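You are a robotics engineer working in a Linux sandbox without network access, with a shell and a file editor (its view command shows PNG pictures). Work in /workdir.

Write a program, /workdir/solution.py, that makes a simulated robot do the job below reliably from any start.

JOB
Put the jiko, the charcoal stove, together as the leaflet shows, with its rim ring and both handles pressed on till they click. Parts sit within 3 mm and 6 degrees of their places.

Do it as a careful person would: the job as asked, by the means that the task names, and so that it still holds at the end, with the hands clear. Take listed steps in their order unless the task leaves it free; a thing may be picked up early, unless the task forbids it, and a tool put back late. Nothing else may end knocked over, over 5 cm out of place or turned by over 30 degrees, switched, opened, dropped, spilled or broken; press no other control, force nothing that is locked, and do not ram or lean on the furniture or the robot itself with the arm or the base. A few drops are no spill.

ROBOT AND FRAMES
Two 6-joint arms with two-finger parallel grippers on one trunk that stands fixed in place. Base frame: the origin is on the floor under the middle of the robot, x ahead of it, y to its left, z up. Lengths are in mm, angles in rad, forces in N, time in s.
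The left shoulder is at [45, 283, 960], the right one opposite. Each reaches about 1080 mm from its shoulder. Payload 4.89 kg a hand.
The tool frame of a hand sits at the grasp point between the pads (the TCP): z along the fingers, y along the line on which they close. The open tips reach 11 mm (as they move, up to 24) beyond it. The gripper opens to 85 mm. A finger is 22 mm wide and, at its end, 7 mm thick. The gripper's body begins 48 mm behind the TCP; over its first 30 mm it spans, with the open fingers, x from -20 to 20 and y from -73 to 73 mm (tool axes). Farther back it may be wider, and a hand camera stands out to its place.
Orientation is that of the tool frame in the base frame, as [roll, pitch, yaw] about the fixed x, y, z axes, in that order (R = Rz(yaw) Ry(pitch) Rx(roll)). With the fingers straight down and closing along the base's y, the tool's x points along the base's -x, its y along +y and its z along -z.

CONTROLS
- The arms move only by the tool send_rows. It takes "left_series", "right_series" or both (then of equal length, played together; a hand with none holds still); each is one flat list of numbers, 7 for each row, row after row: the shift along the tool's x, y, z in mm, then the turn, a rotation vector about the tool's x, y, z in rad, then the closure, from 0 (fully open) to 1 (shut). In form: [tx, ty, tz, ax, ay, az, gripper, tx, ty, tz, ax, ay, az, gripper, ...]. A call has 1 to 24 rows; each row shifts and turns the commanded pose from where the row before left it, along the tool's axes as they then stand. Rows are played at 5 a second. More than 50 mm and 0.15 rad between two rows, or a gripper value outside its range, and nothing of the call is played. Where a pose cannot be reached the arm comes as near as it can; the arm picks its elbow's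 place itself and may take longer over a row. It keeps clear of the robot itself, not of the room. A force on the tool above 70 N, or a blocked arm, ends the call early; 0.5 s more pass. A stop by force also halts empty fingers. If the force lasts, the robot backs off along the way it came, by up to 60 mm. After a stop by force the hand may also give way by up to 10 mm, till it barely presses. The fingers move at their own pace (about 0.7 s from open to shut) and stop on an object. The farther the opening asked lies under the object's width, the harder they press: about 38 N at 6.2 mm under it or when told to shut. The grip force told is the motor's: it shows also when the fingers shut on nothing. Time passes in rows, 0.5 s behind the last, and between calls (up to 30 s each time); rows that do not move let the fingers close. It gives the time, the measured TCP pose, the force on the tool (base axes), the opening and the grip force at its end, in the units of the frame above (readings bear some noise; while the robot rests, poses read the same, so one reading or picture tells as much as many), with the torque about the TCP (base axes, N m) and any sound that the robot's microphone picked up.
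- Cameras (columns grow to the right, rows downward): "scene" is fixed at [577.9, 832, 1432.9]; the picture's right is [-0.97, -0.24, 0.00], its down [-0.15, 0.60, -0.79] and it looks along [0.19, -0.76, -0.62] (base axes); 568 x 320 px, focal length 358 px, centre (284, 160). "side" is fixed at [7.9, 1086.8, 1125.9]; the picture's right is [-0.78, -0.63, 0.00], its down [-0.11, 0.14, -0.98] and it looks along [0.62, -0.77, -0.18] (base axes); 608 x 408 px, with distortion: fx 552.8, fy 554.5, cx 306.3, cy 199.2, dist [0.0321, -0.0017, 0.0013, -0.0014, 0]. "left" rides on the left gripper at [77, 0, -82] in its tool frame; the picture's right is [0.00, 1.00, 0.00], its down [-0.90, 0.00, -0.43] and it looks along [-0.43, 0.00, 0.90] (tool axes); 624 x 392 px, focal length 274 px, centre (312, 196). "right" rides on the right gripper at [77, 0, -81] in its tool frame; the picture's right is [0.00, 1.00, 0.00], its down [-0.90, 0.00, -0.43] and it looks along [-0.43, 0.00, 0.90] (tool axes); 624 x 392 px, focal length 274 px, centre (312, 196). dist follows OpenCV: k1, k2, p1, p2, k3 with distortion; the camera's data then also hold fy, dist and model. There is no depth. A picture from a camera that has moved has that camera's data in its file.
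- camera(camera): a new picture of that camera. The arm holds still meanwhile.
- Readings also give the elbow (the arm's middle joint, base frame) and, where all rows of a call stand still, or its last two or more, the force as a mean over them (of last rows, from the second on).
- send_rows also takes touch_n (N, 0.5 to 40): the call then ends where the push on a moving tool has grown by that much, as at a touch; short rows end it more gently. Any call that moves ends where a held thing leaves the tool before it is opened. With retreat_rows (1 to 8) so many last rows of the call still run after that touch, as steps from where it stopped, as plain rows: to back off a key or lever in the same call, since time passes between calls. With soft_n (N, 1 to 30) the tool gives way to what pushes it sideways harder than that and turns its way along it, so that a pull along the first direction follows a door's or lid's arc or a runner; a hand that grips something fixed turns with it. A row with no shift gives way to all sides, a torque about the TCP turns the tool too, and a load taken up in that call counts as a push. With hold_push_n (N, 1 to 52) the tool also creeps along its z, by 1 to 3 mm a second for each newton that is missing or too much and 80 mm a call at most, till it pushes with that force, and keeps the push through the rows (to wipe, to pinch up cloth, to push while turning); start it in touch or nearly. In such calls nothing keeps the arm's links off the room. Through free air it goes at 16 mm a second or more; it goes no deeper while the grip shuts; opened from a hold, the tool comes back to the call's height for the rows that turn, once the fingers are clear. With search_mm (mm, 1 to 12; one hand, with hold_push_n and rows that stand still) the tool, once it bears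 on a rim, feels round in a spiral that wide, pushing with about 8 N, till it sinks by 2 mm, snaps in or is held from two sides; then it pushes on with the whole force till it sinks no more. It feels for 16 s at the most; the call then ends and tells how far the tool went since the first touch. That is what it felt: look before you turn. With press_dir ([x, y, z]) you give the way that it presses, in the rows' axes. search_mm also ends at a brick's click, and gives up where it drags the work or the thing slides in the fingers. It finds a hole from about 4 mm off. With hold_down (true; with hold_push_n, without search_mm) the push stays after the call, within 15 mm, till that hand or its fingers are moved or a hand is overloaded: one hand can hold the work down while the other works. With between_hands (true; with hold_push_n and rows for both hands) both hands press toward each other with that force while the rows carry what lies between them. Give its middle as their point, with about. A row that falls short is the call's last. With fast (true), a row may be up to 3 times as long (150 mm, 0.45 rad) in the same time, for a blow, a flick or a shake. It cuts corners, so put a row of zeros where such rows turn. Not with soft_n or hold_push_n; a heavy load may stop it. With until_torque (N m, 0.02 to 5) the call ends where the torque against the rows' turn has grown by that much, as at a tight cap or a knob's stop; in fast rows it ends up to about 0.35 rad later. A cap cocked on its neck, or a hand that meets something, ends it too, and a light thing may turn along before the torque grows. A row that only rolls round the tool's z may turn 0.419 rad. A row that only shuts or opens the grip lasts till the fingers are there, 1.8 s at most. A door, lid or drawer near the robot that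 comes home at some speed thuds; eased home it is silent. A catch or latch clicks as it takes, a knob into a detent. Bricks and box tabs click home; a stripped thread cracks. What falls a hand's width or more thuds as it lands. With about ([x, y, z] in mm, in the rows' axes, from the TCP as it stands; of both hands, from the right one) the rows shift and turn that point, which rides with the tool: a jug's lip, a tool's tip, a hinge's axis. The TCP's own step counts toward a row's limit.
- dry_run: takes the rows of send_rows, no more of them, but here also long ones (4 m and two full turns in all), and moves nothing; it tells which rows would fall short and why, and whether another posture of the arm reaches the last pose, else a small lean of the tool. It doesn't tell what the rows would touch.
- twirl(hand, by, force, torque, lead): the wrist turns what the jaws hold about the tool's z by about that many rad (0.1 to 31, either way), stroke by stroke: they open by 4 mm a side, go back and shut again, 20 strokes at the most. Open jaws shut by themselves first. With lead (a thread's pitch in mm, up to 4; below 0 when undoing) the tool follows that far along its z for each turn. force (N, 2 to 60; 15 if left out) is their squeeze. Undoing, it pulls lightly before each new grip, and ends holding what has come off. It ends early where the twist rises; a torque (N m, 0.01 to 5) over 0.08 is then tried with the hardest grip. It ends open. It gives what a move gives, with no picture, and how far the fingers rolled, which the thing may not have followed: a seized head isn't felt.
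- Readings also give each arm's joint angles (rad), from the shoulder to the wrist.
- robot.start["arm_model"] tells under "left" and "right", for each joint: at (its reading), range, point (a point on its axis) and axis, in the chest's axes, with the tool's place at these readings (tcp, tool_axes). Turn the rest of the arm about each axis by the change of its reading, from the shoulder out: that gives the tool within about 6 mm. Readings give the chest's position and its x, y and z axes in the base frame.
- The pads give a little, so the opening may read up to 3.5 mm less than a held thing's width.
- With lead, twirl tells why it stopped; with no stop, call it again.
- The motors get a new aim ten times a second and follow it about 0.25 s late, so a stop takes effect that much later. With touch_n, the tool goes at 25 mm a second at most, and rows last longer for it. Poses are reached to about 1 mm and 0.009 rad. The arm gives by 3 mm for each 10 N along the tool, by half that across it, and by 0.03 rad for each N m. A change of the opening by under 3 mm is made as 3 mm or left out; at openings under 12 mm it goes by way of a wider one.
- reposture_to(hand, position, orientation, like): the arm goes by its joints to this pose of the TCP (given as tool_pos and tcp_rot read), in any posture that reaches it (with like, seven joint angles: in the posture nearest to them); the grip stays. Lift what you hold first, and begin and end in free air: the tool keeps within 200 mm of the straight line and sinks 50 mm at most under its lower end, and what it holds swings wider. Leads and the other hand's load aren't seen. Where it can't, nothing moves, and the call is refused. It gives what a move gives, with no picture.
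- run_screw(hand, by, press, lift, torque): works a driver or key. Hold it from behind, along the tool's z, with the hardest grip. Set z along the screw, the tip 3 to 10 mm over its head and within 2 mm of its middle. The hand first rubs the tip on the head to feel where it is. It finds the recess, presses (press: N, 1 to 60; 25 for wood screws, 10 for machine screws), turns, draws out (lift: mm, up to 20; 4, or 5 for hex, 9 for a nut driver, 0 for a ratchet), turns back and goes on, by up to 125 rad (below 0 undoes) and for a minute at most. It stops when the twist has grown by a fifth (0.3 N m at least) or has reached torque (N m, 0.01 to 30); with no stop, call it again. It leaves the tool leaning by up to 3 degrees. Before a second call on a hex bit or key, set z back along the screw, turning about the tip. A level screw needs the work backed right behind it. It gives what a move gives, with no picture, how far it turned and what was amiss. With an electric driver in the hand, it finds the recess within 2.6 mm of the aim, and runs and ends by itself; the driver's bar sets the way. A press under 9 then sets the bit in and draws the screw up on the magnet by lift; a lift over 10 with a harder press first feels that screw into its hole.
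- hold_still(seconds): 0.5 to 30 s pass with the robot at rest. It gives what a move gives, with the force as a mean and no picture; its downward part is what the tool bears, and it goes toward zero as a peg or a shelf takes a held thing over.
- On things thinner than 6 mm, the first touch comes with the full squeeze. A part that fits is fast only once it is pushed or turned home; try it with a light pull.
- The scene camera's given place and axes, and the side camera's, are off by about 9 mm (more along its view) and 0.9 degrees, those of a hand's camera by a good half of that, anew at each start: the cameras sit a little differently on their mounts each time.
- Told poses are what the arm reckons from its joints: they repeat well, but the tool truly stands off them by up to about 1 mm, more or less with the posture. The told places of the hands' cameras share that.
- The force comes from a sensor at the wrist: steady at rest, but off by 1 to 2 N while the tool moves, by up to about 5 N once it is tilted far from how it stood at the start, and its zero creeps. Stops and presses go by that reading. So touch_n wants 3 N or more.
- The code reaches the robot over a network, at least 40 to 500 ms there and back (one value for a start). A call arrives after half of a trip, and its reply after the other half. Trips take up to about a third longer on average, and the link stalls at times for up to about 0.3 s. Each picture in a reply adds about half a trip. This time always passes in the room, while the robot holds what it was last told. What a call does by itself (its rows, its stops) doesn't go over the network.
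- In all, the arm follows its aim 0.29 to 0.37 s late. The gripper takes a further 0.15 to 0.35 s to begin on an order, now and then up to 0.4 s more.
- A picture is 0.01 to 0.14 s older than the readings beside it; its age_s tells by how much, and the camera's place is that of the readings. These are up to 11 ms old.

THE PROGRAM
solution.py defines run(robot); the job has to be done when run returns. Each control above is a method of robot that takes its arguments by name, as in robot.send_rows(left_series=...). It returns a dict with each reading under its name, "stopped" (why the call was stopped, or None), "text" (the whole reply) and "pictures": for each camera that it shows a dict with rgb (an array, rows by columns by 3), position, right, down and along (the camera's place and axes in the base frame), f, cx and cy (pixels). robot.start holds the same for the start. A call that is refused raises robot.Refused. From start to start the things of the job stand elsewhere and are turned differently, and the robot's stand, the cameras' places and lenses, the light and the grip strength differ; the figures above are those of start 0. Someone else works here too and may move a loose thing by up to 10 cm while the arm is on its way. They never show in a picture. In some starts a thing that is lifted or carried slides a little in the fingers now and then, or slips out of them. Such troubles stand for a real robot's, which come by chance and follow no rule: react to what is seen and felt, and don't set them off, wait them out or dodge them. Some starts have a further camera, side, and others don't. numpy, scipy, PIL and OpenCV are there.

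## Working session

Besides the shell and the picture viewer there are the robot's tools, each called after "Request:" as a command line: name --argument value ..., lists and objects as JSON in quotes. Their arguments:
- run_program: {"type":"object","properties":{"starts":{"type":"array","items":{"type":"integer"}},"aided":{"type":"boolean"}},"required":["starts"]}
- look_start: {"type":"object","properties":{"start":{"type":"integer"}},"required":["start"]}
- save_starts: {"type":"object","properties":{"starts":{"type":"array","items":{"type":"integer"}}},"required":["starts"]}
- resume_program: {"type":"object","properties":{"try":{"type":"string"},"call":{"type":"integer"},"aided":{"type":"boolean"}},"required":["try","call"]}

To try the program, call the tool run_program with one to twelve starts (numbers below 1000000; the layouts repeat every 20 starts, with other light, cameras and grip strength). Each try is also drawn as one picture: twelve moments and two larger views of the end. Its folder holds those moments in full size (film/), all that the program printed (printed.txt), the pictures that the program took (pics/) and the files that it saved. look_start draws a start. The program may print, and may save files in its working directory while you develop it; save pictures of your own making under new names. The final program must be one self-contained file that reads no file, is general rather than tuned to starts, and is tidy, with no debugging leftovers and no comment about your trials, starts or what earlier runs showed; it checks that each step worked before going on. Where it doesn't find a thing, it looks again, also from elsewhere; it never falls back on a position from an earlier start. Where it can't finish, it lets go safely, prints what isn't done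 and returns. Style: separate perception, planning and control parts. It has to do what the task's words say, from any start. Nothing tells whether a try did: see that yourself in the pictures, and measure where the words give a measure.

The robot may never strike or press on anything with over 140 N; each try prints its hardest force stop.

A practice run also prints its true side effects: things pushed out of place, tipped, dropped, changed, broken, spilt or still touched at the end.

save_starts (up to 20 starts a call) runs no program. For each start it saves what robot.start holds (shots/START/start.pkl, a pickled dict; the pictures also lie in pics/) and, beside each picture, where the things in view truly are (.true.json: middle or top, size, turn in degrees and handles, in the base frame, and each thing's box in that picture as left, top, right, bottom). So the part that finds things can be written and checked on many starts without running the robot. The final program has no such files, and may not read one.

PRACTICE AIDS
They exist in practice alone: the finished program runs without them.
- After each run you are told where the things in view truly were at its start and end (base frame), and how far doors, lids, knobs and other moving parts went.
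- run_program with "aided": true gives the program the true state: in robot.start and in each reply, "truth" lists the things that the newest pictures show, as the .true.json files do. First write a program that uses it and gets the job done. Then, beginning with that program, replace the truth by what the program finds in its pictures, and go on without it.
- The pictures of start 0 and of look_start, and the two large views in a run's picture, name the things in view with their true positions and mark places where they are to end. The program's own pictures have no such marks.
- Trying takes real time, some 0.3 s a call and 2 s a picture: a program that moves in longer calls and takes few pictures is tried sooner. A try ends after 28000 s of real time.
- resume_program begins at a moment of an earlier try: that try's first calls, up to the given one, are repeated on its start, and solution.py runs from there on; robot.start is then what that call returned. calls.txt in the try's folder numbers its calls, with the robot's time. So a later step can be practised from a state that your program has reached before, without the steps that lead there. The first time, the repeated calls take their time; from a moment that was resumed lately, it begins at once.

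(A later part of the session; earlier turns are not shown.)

View /workdir/m.png

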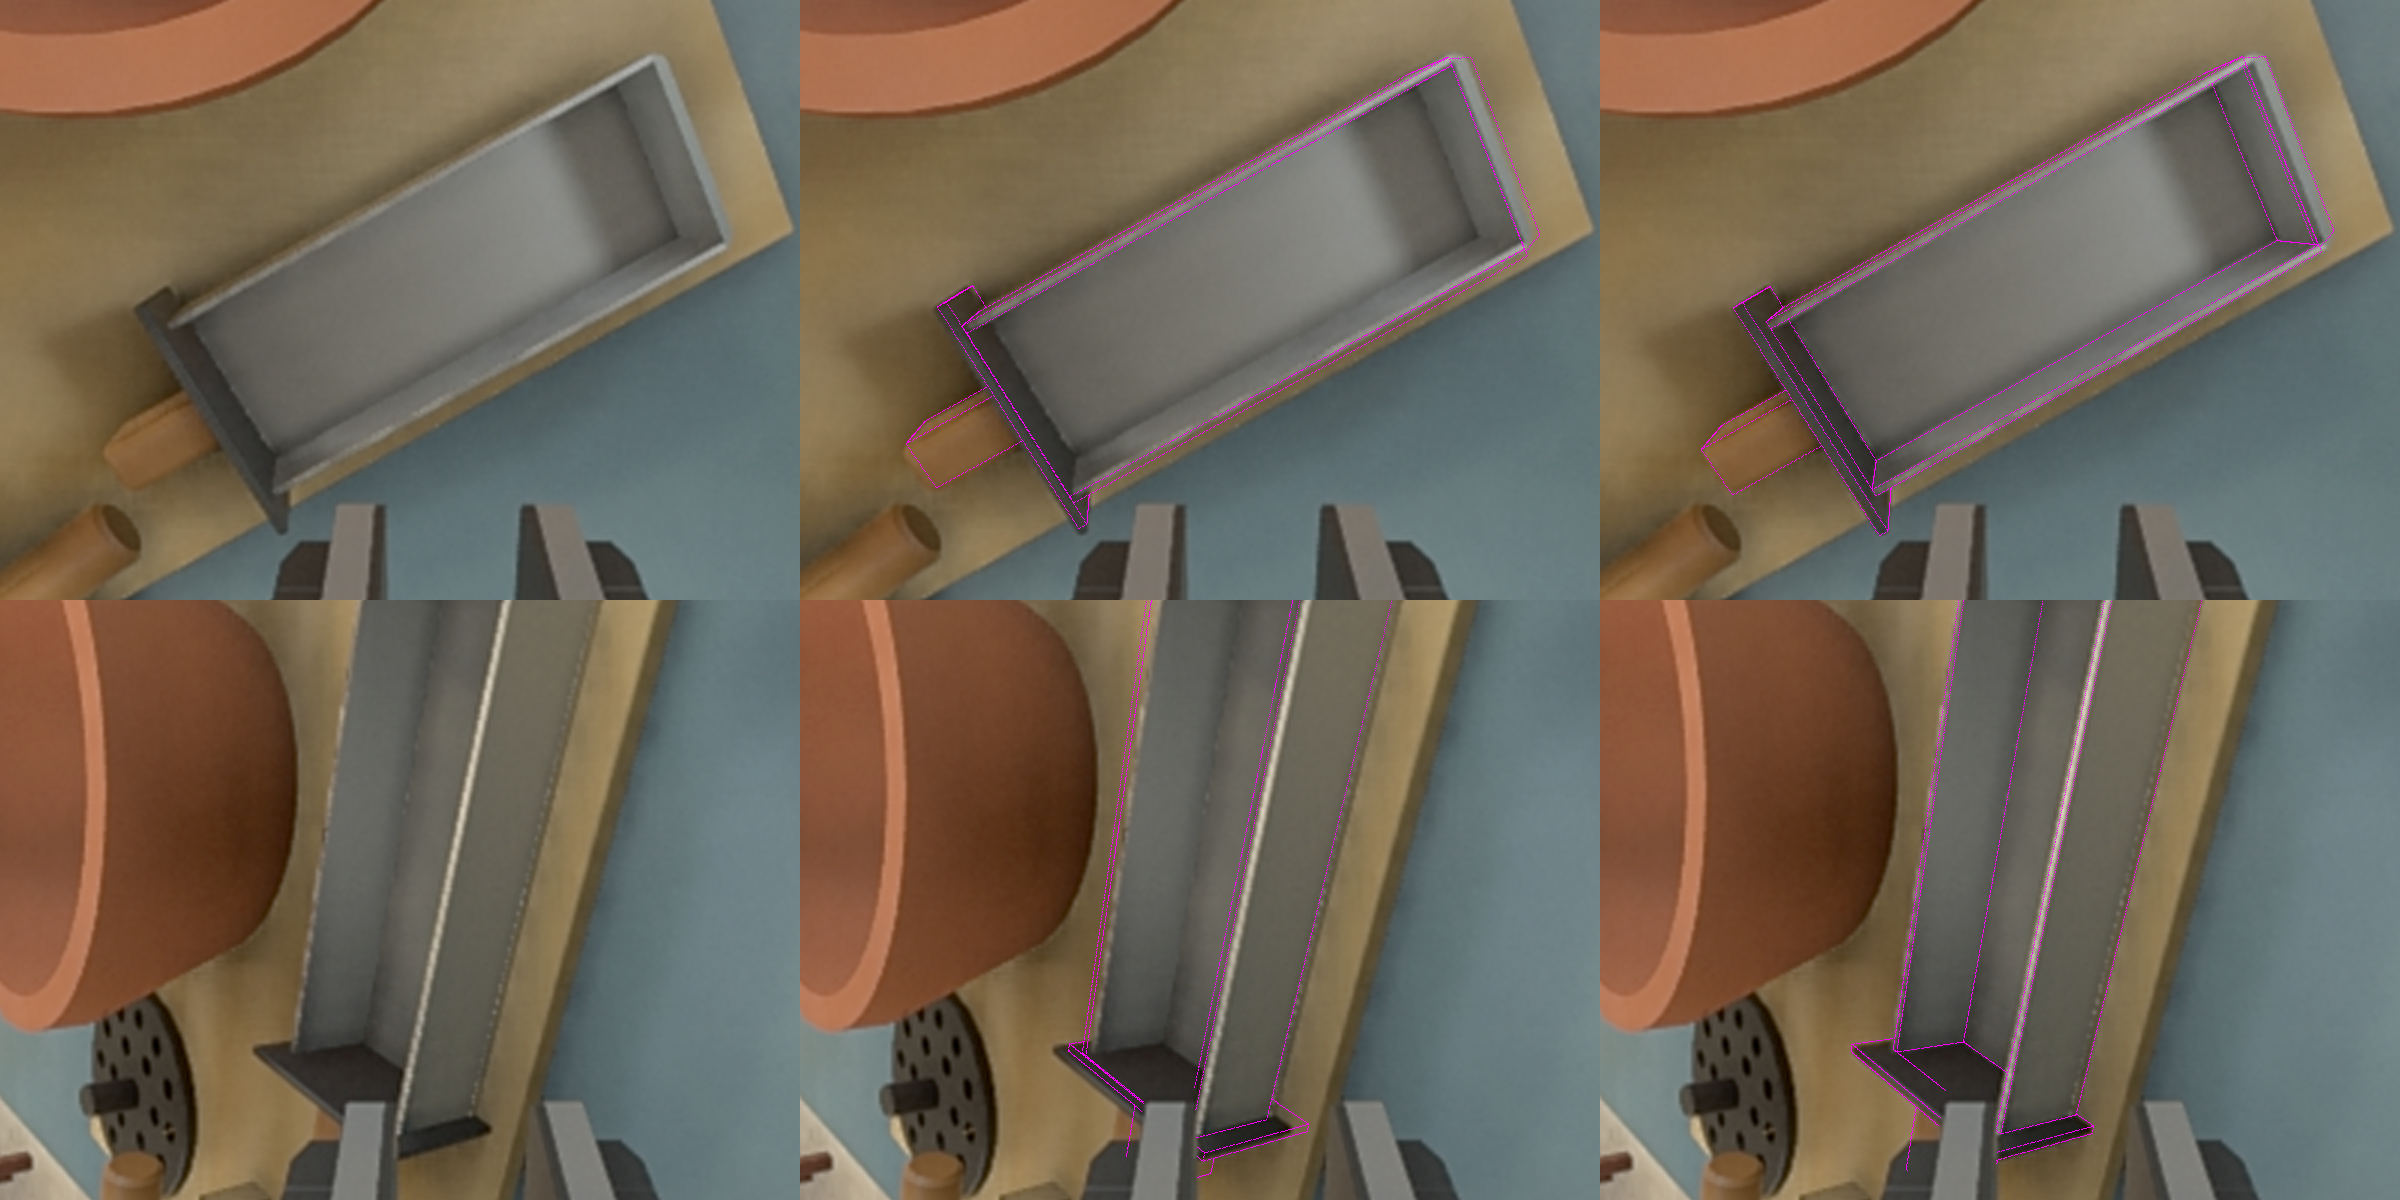

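```bash
cd /workdir; wc -l src/*.py; cat src/00_header.py src/10_geometry.py src/30_parts.py
```

```text
    27 src/00_header.py
   335 src/10_geometry.py
   145 src/20_robot_model.py
   222 src/30_parts.py
   439 src/40_perception.py
   173 src/45_world.py
   437 src/50_planning.py
   111 src/60_control.py
   405 src/70_job.py
  2294 total
"""Puts the jiko together: ash pan, clay liner, grate, rim ring, three pot rests, two handles.

The parts are found and measured with the two hand cameras by fitting their shapes to the
pictures. Each part is gripped, measured again in the hand together with the stove's body,
eased into its place by touch and then checked by eye.

Sections: geometry, the robot, the parts, perception, planning, control, the job.
Lengths are in mm, forces in N; angles are in degrees unless they are joint angles.
"""
import copy
import functools
import itertools
import operator

import cv2
import numpy as np
from scipy.linalg import block_diag
from scipy.spatial.distance import cdist
from scipy.spatial.transform import Rotation

first = operator.itemgetter(0)


class Setback(Exception):
    """An attempt did not work out; the step may be tried again."""


# =====================================================================================
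# Geometry: poses (4 x 4 matrices, mm) and solids
# =====================================================================================

X, Y, Z = np.eye(3)


def unit(v):
    v = np.asarray(v, float)
    return v / np.maximum(np.linalg.norm(v, axis=-1, keepdims=True), 1e-12)


def pose(position=(0, 0, 0), rotation=None):
    t = np.eye(4)
    t[:3, 3] = position
    if rotation is not None:
        t[:3, :3] = rotation
    return t


def shift(x=0.0, y=0.0, z=0.0):
    return pose((x, y, z))


def turn(axis, degrees):
    return pose(rotation=cv2.Rodrigues(unit(axis) * np.radians(degrees))[0])


def twist(v):
    """The pose of a shift (mm) and a rotation vector (rad), given as six numbers."""
    return pose(v[:3], cv2.Rodrigues(np.asarray(v[3:], float))[0])


def untwist(t):
    return np.r_[t[:3, 3], Rotation.from_matrix(t[:3, :3]).as_rotvec()]


def frame(position, z, x):
    """The pose with this z axis whose x axis is as near to x as it can be."""
    z = unit(z)
    x = unit(np.asarray(x, float) - z * np.dot(x, z))
    return pose(position, np.column_stack([x, np.cross(z, x), z]))


def inv(t):
    return pose(-t[:3, :3].T @ t[:3, 3], t[:3, :3].T)


def about(point, change):
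    return pose(point) @ change @ pose(-np.asarray(point, float))


def apply(t, points):
    return np.asarray(points, float) @ t[:3, :3].T + t[:3, 3]


def apply_each(poses, points):
    """The points as each of several poses puts them: an array poses by points by 3."""
    return points @ poses[:, :3, :3].transpose(0, 2, 1) + poses[:, None, :3, 3]


def heading(degrees):
    return np.array([np.cos(np.radians(degrees)), np.sin(np.radians(degrees)), 0.0])


def bearing(v):
    return np.degrees(np.arctan2(v[1], v[0]))


def wrap(degrees):
    return (degrees + 180.0) % 360.0 - 180.0


def angle_between(a, b):
    return np.degrees(np.arccos(np.clip(np.dot(unit(a), unit(b)), -1, 1)))


def gap(a, b):
    """How far two poses are apart: (mm, degrees)."""
    d = untwist(inv(a) @ b)
    return np.linalg.norm(d[:3]), np.degrees(np.linalg.norm(d[3:]))


def blend(a, b, s):
    return a @ twist(untwist(inv(a) @ b) * s)


def along_line(a, b, spacing):
    n = max(1, int(np.linalg.norm(b - a) / spacing + 0.4))
    points = a + np.outer((np.arange(n) + 0.5) / n, b - a)
    return points, np.tile(unit(b - a), (n, 1))


def within(centres, radii, points):
    """For each ball that holds some of the points: its number and theirs."""
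    inside = cdist(np.reshape(centres, (-1, 3)), points, "sqeuclidean") < np.square(radii)[:, None]
    return [(i, np.flatnonzero(inside[i])) for i in np.flatnonzero(inside.any(axis=1))]


class Solid:
    """A solid made from a plane outline (one or more closed loops), placed in its part."""

    def __init__(self, loops, place, tint):
        loops = [np.asarray(loop, float) for loop in loops]
        self.a = np.concatenate(loops)
        self.b = np.concatenate([np.roll(loop, -1, axis=0) for loop in loops])
        self.place = np.eye(4) if place is None else place
        self.back = inv(self.place)
        self.tint = tint

    def moved(self, by):
        other = copy.copy(self)
        other.place = by @ self.place
        other.back = inv(other.place)
        return other

    def encloses(self, q):
        a, b = self.a, self.b
        rise = np.where(b[:, 1] == a[:, 1], 1e-9, b[:, 1] - a[:, 1])
        spans = (a[:, 1] > q[:, 1:]) != (b[:, 1] > q[:, 1:])
        left = q[:, :1] < a[:, 0] + (q[:, 1:] - a[:, 1]) * (b[:, 0] - a[:, 0]) / rise
        return (spans & left).sum(axis=1) % 2 == 1

    def outline_distance(self, q):
        side = self.b - self.a
        offset = q[:, None] - self.a
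        s = np.clip((offset * side).sum(axis=2) / (side * side).sum(axis=1), 0, 1)
        d = np.sqrt(((offset - s[..., None] * side) ** 2).sum(axis=2).min(axis=1))
        return np.where(self.encloses(q), -d, d)

    def outline_points(self, spacing):
        """Points along the outline and its outward normals there."""
        points, tangents = map(np.concatenate, zip(*(along_line(a, b, spacing) for a, b in zip(self.a, self.b))))
        normals = tangents[:, ::-1] * [1, -1]
        normals[self.encloses(points + 0.02 * normals)] *= -1
        return points, normals


class Prism(Solid):
    """An outline in x, y drawn out along z."""

    def __init__(self, loops, z0, z1, place=None, tint=None):
        super().__init__(loops, place, tint)
        self.z0, self.z1 = z0, z1
        self.low, self.high = np.r_[self.a.min(axis=0), z0], np.r_[self.a.max(axis=0), z1]

    def edges(self, eye, spacing):
        return self.creases(spacing)

    @functools.lru_cache(maxsize=1000)
    def creases(self, spacing):
        lines = []
        for a, b in zip(self.a, self.b):
            lines += [(np.r_[a, z], np.r_[b, z]) for z in (self.z0, self.z1)]
            lines.append((np.r_[a, self.z0], np.r_[a, self.z1]))
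        return [tuple(map(np.concatenate, zip(*(along_line(a, b, spacing) for a, b in lines))))]

    def skin(self, spacing):
        rim, normals = self.outline_points(spacing)
        xs, ys, zs = (along_line(self.low, self.high, spacing * np.linalg.norm(self.high - self.low) / size)[0][:, i]
                      for i, size in enumerate(self.high - self.low))
        cap = np.array(list(itertools.product(xs, ys)))
        cap = cap[self.encloses(cap)]
        sides = [(np.insert(rim, 2, z, axis=1), np.insert(normals, 2, 0, axis=1)) for z in zs]
        return sides + [(np.insert(cap, 2, z, axis=1), np.tile(n, (len(cap), 1))) for z, n in ((self.z0, -Z), (self.z1, Z))]

    def first_hit(self, eye, rays):
        side, offset = self.b - self.a, self.a - eye[:2]
        det = rays[:, :1] * side[:, 1] - rays[:, 1:2] * side[:, 0]
        det = np.where(np.abs(det) < 1e-12, 1e-12, det)
        t = (offset[:, 0] * side[:, 1] - offset[:, 1] * side[:, 0]) / det
        s = (offset[:, 0] * rays[:, 1:2] - offset[:, 1] * rays[:, :1]) / det
        z = eye[2] + t * rays[:, 2:]
        nearest = np.where((t > 0) & (s >= 0) & (s <= 1) & (z >= self.z0) & (z <= self.z1), t, np.inf).min(axis=1)
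        for level in (self.z0, self.z1):
            t = (level - eye[2]) / np.where(np.abs(rays[:, 2]) < 1e-12, 1e-12, rays[:, 2])
            hit = (t > 0) & self.encloses(eye[:2] + t[:, None] * rays[:, :2])
            nearest = np.minimum(nearest, np.where(hit, t, np.inf))
        return nearest

    def distance(self, p):
        d = self.outline_distance(p[:, :2])
        h = np.maximum(self.z0 - p[:, 2], p[:, 2] - self.z1)
        return np.minimum(np.maximum(d, h), 0) + np.hypot(np.maximum(d, 0), np.maximum(h, 0))


class Lathe(Solid):
    """An outline in radius, z turned about z."""

    def __init__(self, profile, place=None, tint=None):
        super().__init__([profile], place, tint)
        radius = self.a[:, 0].max()
        self.low = np.array([-radius, -radius, self.a[:, 1].min()])
        self.high = np.array([radius, radius, self.a[:, 1].max()])

    def edges(self, eye, spacing):
        found = []
        for (r0, z0), (r1, z1) in zip(self.a, self.b):
            if r0 <= 0:
                continue
            phi = np.linspace(0, 2 * np.pi, max(8, int(2 * np.pi * r0 / spacing)), endpoint=False)
            c, s = np.cos(phi), np.sin(phi)
            found.append((np.column_stack([r0 * c, r0 * s, np.full_like(c, z0)]), np.column_stack([-s, c, 0 * c])))
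            if r1 > 0 and abs(z1 - z0) > 3:
                grazing = (r0 + (r1 - r0) * (eye[2] - z0) / (z1 - z0)) / max(np.hypot(eye[0], eye[1]), 1e-9)
                if abs(grazing) < 1:
                    for sign in (-1, 1):
                        out = heading(bearing(eye) + sign * np.degrees(np.arccos(grazing)))
                        found.append(along_line(out * r0 + Z * z0, out * r1 + Z * z1, spacing))
        return found

    def skin(self, spacing):
        found = []
        for (r, z), (outward, upward) in zip(*self.outline_points(spacing)):
            if r >= 0:
                phi = np.linspace(0, 2 * np.pi, max(1, round(2 * np.pi * r / spacing)), endpoint=False)
                out = np.column_stack([np.cos(phi), np.sin(phi), 0 * phi])
                found.append((r * out + z * Z, outward * out + upward * Z))
        return found

    def first_hit(self, eye, rays):
        nearest = np.full(len(rays), np.inf)
        flat = rays[:, 0] ** 2 + rays[:, 1] ** 2
        mixed = rays[:, :2] @ eye[:2]
        start = eye[:2] @ eye[:2]
        for (r0, z0), (r1, z1) in zip(self.a, self.b):
            if abs(z1 - z0) < 1e-6:
                t = (z0 - eye[2]) / np.where(np.abs(rays[:, 2]) < 1e-12, 1e-12, rays[:, 2])
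                r2 = flat * t * t + 2 * mixed * t + start
                hit = (t > 0) & (r2 >= min(r0, r1) ** 2) & (r2 <= max(r0, r1) ** 2)
                nearest = np.minimum(nearest, np.where(hit, t, np.inf))
            elif r0 + r1 > 0:
                slope = (r1 - r0) / (z1 - z0)
                r, dr = r0 + slope * (eye[2] - z0), slope * rays[:, 2]
                qa, qb, qc = flat - dr * dr, mixed - r * dr, start - r * r
                qa = np.where(np.abs(qa) < 1e-12, 1e-12, qa)
                square = qb * qb - qa * qc
                for sign in (-1, 1):
                    t = (-qb + sign * np.sqrt(np.maximum(square, 0))) / qa
                    z = eye[2] + t * rays[:, 2]
                    hit = (square > 1e-3 * np.abs(qa)) & (t > 0) & (z >= min(z0, z1)) & (z <= max(z0, z1))
                    nearest = np.minimum(nearest, np.where(hit, t, np.inf))
        return nearest

    def distance(self, p):
        return self.outline_distance(np.column_stack([np.hypot(p[:, 0], p[:, 1]), p[:, 2]]))


def rectangle(x0, x1, y0, y1):
    return [(x0, y0), (x1, y0), (x1, y1), (x0, y1)]


def centred(width, length):
    return rectangle(-width / 2, width / 2, -length / 2, length / 2)


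def box(x0, x1, y0, y1, z0, z1, place=None, tint=None):
    return Prism([rectangle(x0, x1, y0, y1)], z0, z1, place, tint)


def rod(radius, z0, z1, place=None, tint=None):
    return Lathe([(-radius, z0), (radius, z0), (radius, z1), (-radius, z1)], place, tint)


def sleeve(outer, inner, z0, z1, place=None, tint=None):
    return Prism([centred(*outer), centred(*inner)], z0, z1, place, tint)


def strip(a, b, thickness):
    """The outline of a bar from one plane point to another."""
    along = unit(np.subtract(b, a)) * thickness / 2
    across = along[::-1] * [1, -1]
    return [a - along + across, b + along + across, b + along - across, a - along - across]


class Shape:
    """A rigid thing: a union of solids."""

    def __init__(self, *solids):
        self.solids = solids
        corners = np.array([apply(s.place, list(itertools.product(*zip(s.low, s.high)))) for s in solids])
        self.centres, self.radii = corners.mean(axis=1), np.linalg.norm(corners[:, 0] - corners[:, -1], axis=1) / 2
        self.low, self.high = corners.min(axis=(0, 1)), corners.max(axis=(0, 1))
        self.middle = (self.low + self.high) / 2
        self.radius = np.linalg.norm(self.high - self.low) / 2

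    def edges(self, eye, spacing):
        """Points and directions of all creases and of the outline as seen from the eye."""
        points, tangents = [], []
        for solid in self.solids:
            for p, t in solid.edges(apply(solid.back, eye), spacing):
                points.append(apply(solid.place, p))
                tangents.append(t @ solid.place[:3, :3].T)
        return np.concatenate(points), np.concatenate(tangents)

    @functools.lru_cache(maxsize=200)
    def skin(self, spacing):
        """Points all over the surface, the normals there and the solids that they lie on."""
        points, normals, which = [], [], []
        for i, solid in enumerate(self.solids):
            for p, n in solid.skin(spacing):
                points.append(apply(solid.place, p))
                normals.append(n @ solid.place[:3, :3].T)
                which.append(np.full(len(p), i))
        points, normals, which = map(np.concatenate, (points, normals, which))
        outside = self.distance(points + 0.3 * normals) > 0
        return points[outside], normals[outside], which[outside]

    def cast(self, eye, rays):
        """For unit rays from the eye: the distance to the first hit and the solid hit (-1: none)."""
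        nearest, which = np.full(len(rays), np.inf), np.full(len(rays), -1)
        for i, solid in enumerate(self.solids):
            start, local = apply(solid.back, eye), rays @ solid.place[:3, :3]
            to_middle = (solid.low + solid.high) / 2 - start
            near = np.flatnonzero(to_middle @ to_middle - (local @ to_middle) ** 2
                                  <= ((solid.high - solid.low) ** 2).sum() / 4)
            if len(near):
                t = solid.first_hit(start, local[near])
                nearer = t < nearest[near]
                nearest[near[nearer]], which[near[nearer]] = t[nearer], i
        return nearest, which

    def distance(self, points, far=30.0):
        """Signed distance of points from the surface; `far` for all that are farther away."""
        d = np.full(len(points), far)
        for i, near in within(self.centres, self.radii + far, points):
            solid = self.solids[i]
            p = apply(solid.back, points[near])
            close = ((p > solid.low - far) & (p < solid.high + far)).all(axis=1)
            if close.any():
                d[near[close]] = np.minimum(d[near[close]], solid.distance(p[close]))
        return d



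# =====================================================================================
# The parts: their shapes, their places on the stove and the ways to grip them
# =====================================================================================

# The body's frame: on its axis at table level, the mouth toward -y, the handles along x.
REST_SOCKETS = [turn(Z, azimuth) @ shift(111.0) for azimuth in (90, 210, 330)]
HANDLE_SOCKETS = [turn(Z, azimuth) @ shift(128.2) for azimuth in (0, 180)]
STANDING = turn(X, 90)  # stands an outline in x, y up into x, z
BOARD_THICKNESS = 9.0

BODY_SHAPE = Shape(
    Lathe([(0, 0), (95, 0), (70, 59.5), (93, 118), (90, 118), (67, 59.5), (0, 59.5)], tint="green"),
    Prism([rectangle(-30, 30, 0, 40), rectangle(-27.1, 27.1, 4.6, 37.5)], 70, 105, STANDING, "green"),
    box(-26.6, 26.6, -33.7, 33.7, 59.4, 59.6),
    *[sleeve((14.6, 14.6), (10.4, 10.4), 84.8, 107.7, place, "black") for place in REST_SOCKETS],
    *[box(-29, -7.3, -3.9, 3.9, 88, 99, place, "black") for place in REST_SOCKETS],
    *[sleeve((10.8, 26.6), (6.4, 23), 71.8, 94.7, place, "black") for place in HANDLE_SOCKETS],
    *[box(-51, -5.4, -3.9, 3.9, 76.3, 87.4, place, "black") for place in HANDLE_SOCKETS])
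PAN_SHAPE = Shape(
    Prism([rectangle(-26, 26, 0, 131), rectangle(-24, 24, 0.01, 130.9)], 0.5, 27.8, tint="mirror"),
    Prism([[(-26, 131), (26, 131), (23.3, 137), (-23.3, 137)]], 3, 25.5, tint="mirror"),
    box(-24, 24, 0, 131, 0.5, 3, tint="steel"),
    box(-32.6, 32.6, -2.4, 0, 0, 38, tint="black"),
    box(-6.9, 6.9, -30, -2.4, 8, 30.6, tint="wood"))
LINER_SHAPE = Shape(Lathe([(75.3, 75), (87.5, 75), (64, 0), (40, 0), (40, 11.6), (55.7, 11.6)], tint="clay"))
GRATE_SHAPE = Shape(Lathe([(0, 0), (53, 0), (53, 5.5), (7.8, 5.5), (7.8, 29.4), (0, 29.4)], tint="black"))
RING_SHAPE = Shape(Lathe([(73.5, 28), (97.5, 28), (97.5, 0), (94.5, 0), (94.5, 25), (73.5, 25)], tint="steel"))
REST_SHAPE = Shape(Prism([[(-4, 0), (4, 0), (4, 64.4), (-56, 64.4), (-56, 50), (-4, 50)]], -4, 4, STANDING, "black"))
HANDLE_SHAPE = Shape(
    rod(10, -39.5, 39.5, STANDING, "wood"),
    box(-3.9, 3.9, -13.1, 13.1, -30, -9, tint="steel"),
    box(-1.7, 1.7, -10.3, 10.3, -52, -30, tint="steel"))
HANDLE_STANDS = [shift(x, -105, BOARD_THICKNESS) for x in (30, 95)]
REST_STANDS = [shift(x, -120, BOARD_THICKNESS) for x in (-57, 30, 117)]
LINER_BOARD_SHAPE = Shape(box(-140, 140, -160, 160, 0, BOARD_THICKNESS, tint="board"),
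                          *[sleeve((13, 30), (6.4, 23), 0, 24, place, "board") for place in HANDLE_STANDS])
RIM_BOARD_SHAPE = Shape(box(-135, 135, -160, 160, 0, BOARD_THICKNESS, tint="board"),
                        *[sleeve((17, 17), (10.4, 10.4), 0, 24, place, "board") for place in REST_STANDS])

STANDOFF = 60.0  # how far before a grip the hand stops for a last look


class Grip:
    """A way to hold a part or, with no width, to press on it with the shut finger tips.

    contact: a frame between the pads, turned like the tool; beyond: how far the tips reach past it;
    cost: how much worse it is than the best grip; for_seating: whether the part may be put in place so.
    """

    def __init__(self, contact, width, beyond, cost, for_seating):
        self.point, self.width, self.cost, self.for_seating = contact[:3, 3], width, cost, for_seating
        self.tool = contact @ shift(z=beyond - finger_reach(width))  # in the part's frame
        self.opening = min(width + 16, FULL_OPENING) if width else 0.0

    def is_filled(self, width):
        """Whether shut fingers that read this width can still hold the part."""
        return width > self.width - min(4.5, 0.8 * self.width)

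    def approach(self):
        """Tool poses in the part's frame, from the grip back to where the hand stands off."""
        return self.tool @ np.array([shift(z=-back) for back in (0, 14, 32, STANDOFF)])


def grips(point, fingers, closing, width, beyond, leans, cost=0.0, for_seating=True, places=(np.eye(4),)):
    """Grips at a point, repeated at each of the places, leaning about the closing line, the camera on either side."""
    contact = frame(point, fingers, np.cross(closing, fingers))
    return [Grip(place @ contact @ turn(Y, lean) @ turn(Z, flip), width, beyond, cost + min(abs(lean), 60) / 40, for_seating)
            for place in places for lean in leans for flip in (0, 180)]


def around(axis, step, start=0, end=360):
    return [turn(axis, degrees) for degrees in np.arange(start, end, step)]


ANY_LEAN = range(-180, 180, 15)
SOME_LEAN = (0, -15, 15, -30, 30)
BODY_GRIPS = [
    *grips((87.5, 0, 107.8), (-0.366, 0, -0.93), (0.93, 0, -0.366), 3, 11, SOME_LEAN, places=around(Z, 10)),
    *grips((0, 0, 83), -Z, Y, 26.6, 7, range(-75, 76, 15), 2, places=HANDLE_SOCKETS)]
PAN_GRIPS = [
    *grips((0, -18, 19), -Z, X, 14, 8, ANY_LEAN),
    *grips((0, -18, 18), Y, Z, 21.5, 5, range(-90, 91, 15), 2, False),
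    *grips((0, 0, 14), -Z, X, 51.6, 7, ANY_LEAN, 0, False, [shift(y=45), shift(y=90)]),
    *grips((0, 0, 14), Y, Z, 26, 20, (-90, 90), 2, False, [shift(y=60)])]
LINER_GRIPS = [
    *grips((77.2, 0, 61.6), (-0.299, 0, -0.954), (0.954, 0, -0.299), 14, 15, SOME_LEAN, places=around(Z, 20)),
    *grips((53.5, 0, 5), Z, X, 28, 6, SOME_LEAN, 2, False, around(Z, 30))]
GRATE_GRIPS = [
    *grips((0, 0, 19), -Z, Y, 15.6, 8, (0, -12, 12, -24, 24), places=around(Z, 30)),
    *grips((42, 0, 2.85), -X, Z, 5.7, 11, SOME_LEAN, 2, False, around(Z, 30))]
RING_GRIPS = [
    *grips((85.5, 0, 24), -Z, X, 24, 6, (0, -12, 12, -24, 24), places=around(Z, 20)),
    *grips((96, 0, 8), Z, X, 3, 12, SOME_LEAN, 2, False, around(Z, 30))]
REST_GRIPS = [
    *grips((1.5, 0, 56), -Z, Y, 8, 9, ANY_LEAN),
    *grips((-7, 0, 59), -Z, Y, 8, 6, ANY_LEAN, 1),
    *grips((-42, 0, 58), -Z, Y, 8, 6, ANY_LEAN, 2, False),
    *grips((0, 0, 14), -Z, Y, 8, 6, ANY_LEAN, 2, False),
    *[grip for beyond, cost in ((2.5, 1), (0.5, 2)) for grip in (
        *grips((0, 0, 57.2), X, Z, 14.4, beyond, (-90, 90), cost, False, [shift(-28), shift(-44)]),
        *grips((0, 0, 0), Z, X, 8, beyond, (-90, 90), cost, False, [shift(z=12), shift(z=28)]))]]
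HANDLE_GRIPS = [
    *grips((0, 0, 0), -Z, Y, 79, 3, ANY_LEAN, 1),
    *[grip for along in (0, -12, 12, -27, 27) for roll in range(-180, 180, 15)
      for grip in grips((0, along, 0), -Z, X, 20, 7.5, SOME_LEAN + (-45, 45), abs(along) / 10 + min(abs(roll), 45) / 30,
                        abs(roll) <= 30, [turn(Y, roll)])],
    *grips((0, 0, -24), -Z, Y, 26, 3.5, (-105, -90, -75, 75, 90, 105), 0, False)]
RING_PRESSES = grips((85.5, 0, 28), -Z, Y, 0, 0, (0, -12, 12, -24, 24), places=[
    place @ about((85.5, 0, 28), turn(X, sway)) for place in around(Z, 15) for sway in (0, -15, 15)])
HANDLE_PRESSES = grips((0, 0, 10), -Z, X, 0, 0, (0, -10, 10, -20, 20), places=around(Z, 45))


class Kind:
    """What is known of a sort of thing.

    resting: the ways it can lie, each kept as a pose over the surface that bears it;
    turns: changes of pose that only its smaller features give away; twins: those that only its edges do;
    is_round: whether turning it about its z changes nothing; tilt: how far it may lean out of a way of lying;
    stands: for a board, the kinds that may stand in its holders, and their poses there.
    """

    def __init__(self, name, shape, resting, ways_to_grip=(), turns=(), twins=(), is_round=False, tilt=10.0, stands=()):
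        self.name, self.shape, self.grips, self.stands = name, shape, ways_to_grip, stands
        self.turns, self.twins, self.is_round, self.tilt = turns, twins, is_round, tilt
        self.resting = [shift(z=-apply(way, shape.skin(4)[0])[:, 2].min()) @ way for way in resting]


UPRIGHT, OVER = np.eye(4), turn(X, 180)
BODY = Kind("body", BODY_SHAPE, [UPRIGHT], BODY_GRIPS, turns=around(Z, 10, 10), twins=around(Z, 60, 60), tilt=0.3)
PAN = Kind("ash pan", PAN_SHAPE, around(Y, 90), PAN_GRIPS, turns=[about((0, 68, 14), turn(Z, 180))],
           twins=[about((0, 68, 15), change) for change in around(Y, 90, 90)])
LINER = Kind("clay liner", LINER_SHAPE, [UPRIGHT, OVER, turn(X, 72.5)], LINER_GRIPS, is_round=True)
GRATE = Kind("grate", GRATE_SHAPE, [UPRIGHT, turn(X, 152)], GRATE_GRIPS, twins=[about((0, 0, 3), OVER)], is_round=True)
RING = Kind("rim ring", RING_SHAPE, [UPRIGHT, OVER], RING_GRIPS, twins=[about((0, 0, 14), OVER)], is_round=True)
REST = Kind("pot rest", REST_SHAPE, [*around(X, 90), turn(Y, -43), turn(Y, 90)], REST_GRIPS,
            twins=[about((-26, 0, 58), turn(Z, 180)), about((-1, 0, 60), turn((1, 0, 1), 180))])
HANDLE = Kind("handle", HANDLE_SHAPE, [turn(X, 54), *(turn(Y, a) for a in (0, 35, 81, 100))], HANDLE_GRIPS, turns=around(Y, 15, 15))
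PARTS = (LINER, GRATE, RING, PAN, REST, HANDLE)
BOARDS = [
    Kind("liner board", LINER_BOARD_SHAPE, [UPRIGHT], tilt=0.3, stands=[(HANDLE, p @ shift(z=54)) for p in HANDLE_STANDS]),
    Kind("rim board", RIM_BOARD_SHAPE, [UPRIGHT], tilt=0.3, stands=[(REST, p) for p in REST_STANDS])]


class Seat:
    """A part's place on the stove.

    poses: the part's poses there, all equally right, in the body's frame; way: the direction in which it goes in;
    entry: how far before its place its tip (a point of the part) meets the opening;
    aiming: how far before the opening it is last measured; hover: how high over that it is clear of the stove;
    short: how far before its place the fingers may have to let go of it; lift: how high it goes in over its place;
    play: for a part that is guided by a socket, how far it can turn there about each axis;
    presses: ways to press it till it clicks, and hands: how many that takes;
    tolerance: how far (mm, degrees) from its place it may be measured.
    """

    def __init__(self, kind, poses, entry, tip, way=-Z, aiming=10.0, hover=45.0, short=0.0, lift=0.0, play=None,
                 presses=(), hands=0, tolerance=(2.4, 4.5), which=""):
        self.name = f"{which} {kind.name}".strip()
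        self.kind, self.poses, self.entry, self.tip, self.way = kind, np.array(poses), entry, np.array(tip, float), way
        self.start, self.hover, self.short, self.lift = entry + aiming, hover, short, lift
        self.play, self.presses, self.hands, self.tolerance = play, presses, hands, tolerance

    def before(self, distance, above=0.0):
        """The shift from the place back along the way in."""
        return pose((self.lift + above) * Z - distance * self.way)

    def stations(self):
        """The shifts at which the part passes on its way in: high over the entry, before it, half in and let go."""
        return np.array([self.before(self.start, self.hover), self.before(self.start),
                         self.before((self.entry + self.short) / 2), self.before(self.short)])

    def holds(self, relative):
        """Whether a part at this pose in the body's frame counts as in its place."""
        return bool(np.all(np.less_equal(self.error(relative), self.tolerance)))

    def error(self, relative):
        """How far (mm, degrees) a pose in the body's frame is from this place."""
        middle = self.kind.shape.middle
        if self.kind.is_round:
            degrees = angle_between(relative[:3, 2], Z)
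        else:
            degrees = min(gap(relative, place)[1] for place in self.poses)
        return np.linalg.norm(apply(relative, middle) - apply(self.poses[0], middle)), degrees

    def depth(self, relative):
        """How far a part at this pose in the body's frame reaches into the opening; zero if it lies beside it."""
        offset = apply(relative, self.tip) - apply(self.poses[0], self.tip)
        along = offset @ self.way
        return max(self.entry + along, 0.0) if np.linalg.norm(offset - along * self.way) < 10 and along < 10 else 0.0


SEATS = [  # in the leaflet's order
    Seat(PAN, [shift(0, -105, 5.4)], 137, (0, 137, 25), way=Y, lift=1.5, hover=120.0, play=(0.4, 0.5, 0.4)),
    Seat(LINER, shift(z=59.5) @ around(Z, 15), 40, (0, 0, 12), short=17),
    Seat(GRATE, shift(z=71.4) @ around(Z, 15), 6, (0, 0, 6), aiming=68, hover=15.0, tolerance=(4.5, 4.5)),
    Seat(RING, shift(z=110) @ around(Z, 15), 8, (0, 0, 28), short=6, presses=RING_PRESSES, hands=2),
    *[Seat(REST, [socket @ shift(z=88)], 19.7, (0, 0, 0), short=3, play=(2, 2, 4), which=which)
      for socket, which in zip(REST_SOCKETS, ("back", "left", "right"))],
    *[Seat(HANDLE, socket @ shift(z=124.7) @ around(Z, 180), 22, (0, 0, -52), short=3, hover=55.0, play=(2, 2, 3),
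           presses=HANDLE_PRESSES, hands=1, which=which) for socket, which in zip(HANDLE_SOCKETS, ("right", "left"))]]


class Thing:
    """One thing of some kind, where it is believed to be."""

    def __init__(self, kind, place):
        self.kind, self.pose = kind, place
        self.seat = None  # set once it is on the stove
        self.clicked = False
        self.lost = False  # whether the last pictures failed to show it
        self.tries = 0  # how often a hand has gone for it
        self.snags = []  # the directions, in its own frame, in which fingers have failed to grip it

    @property
    def middle(self):
        return apply(self.pose, self.kind.shape.middle)

    def points(self, count=40):
        points = self.kind.shape.skin(self.kind.shape.radius / 9)[0]
        return apply(self.pose, points[::max(1, len(points) // count)])
```

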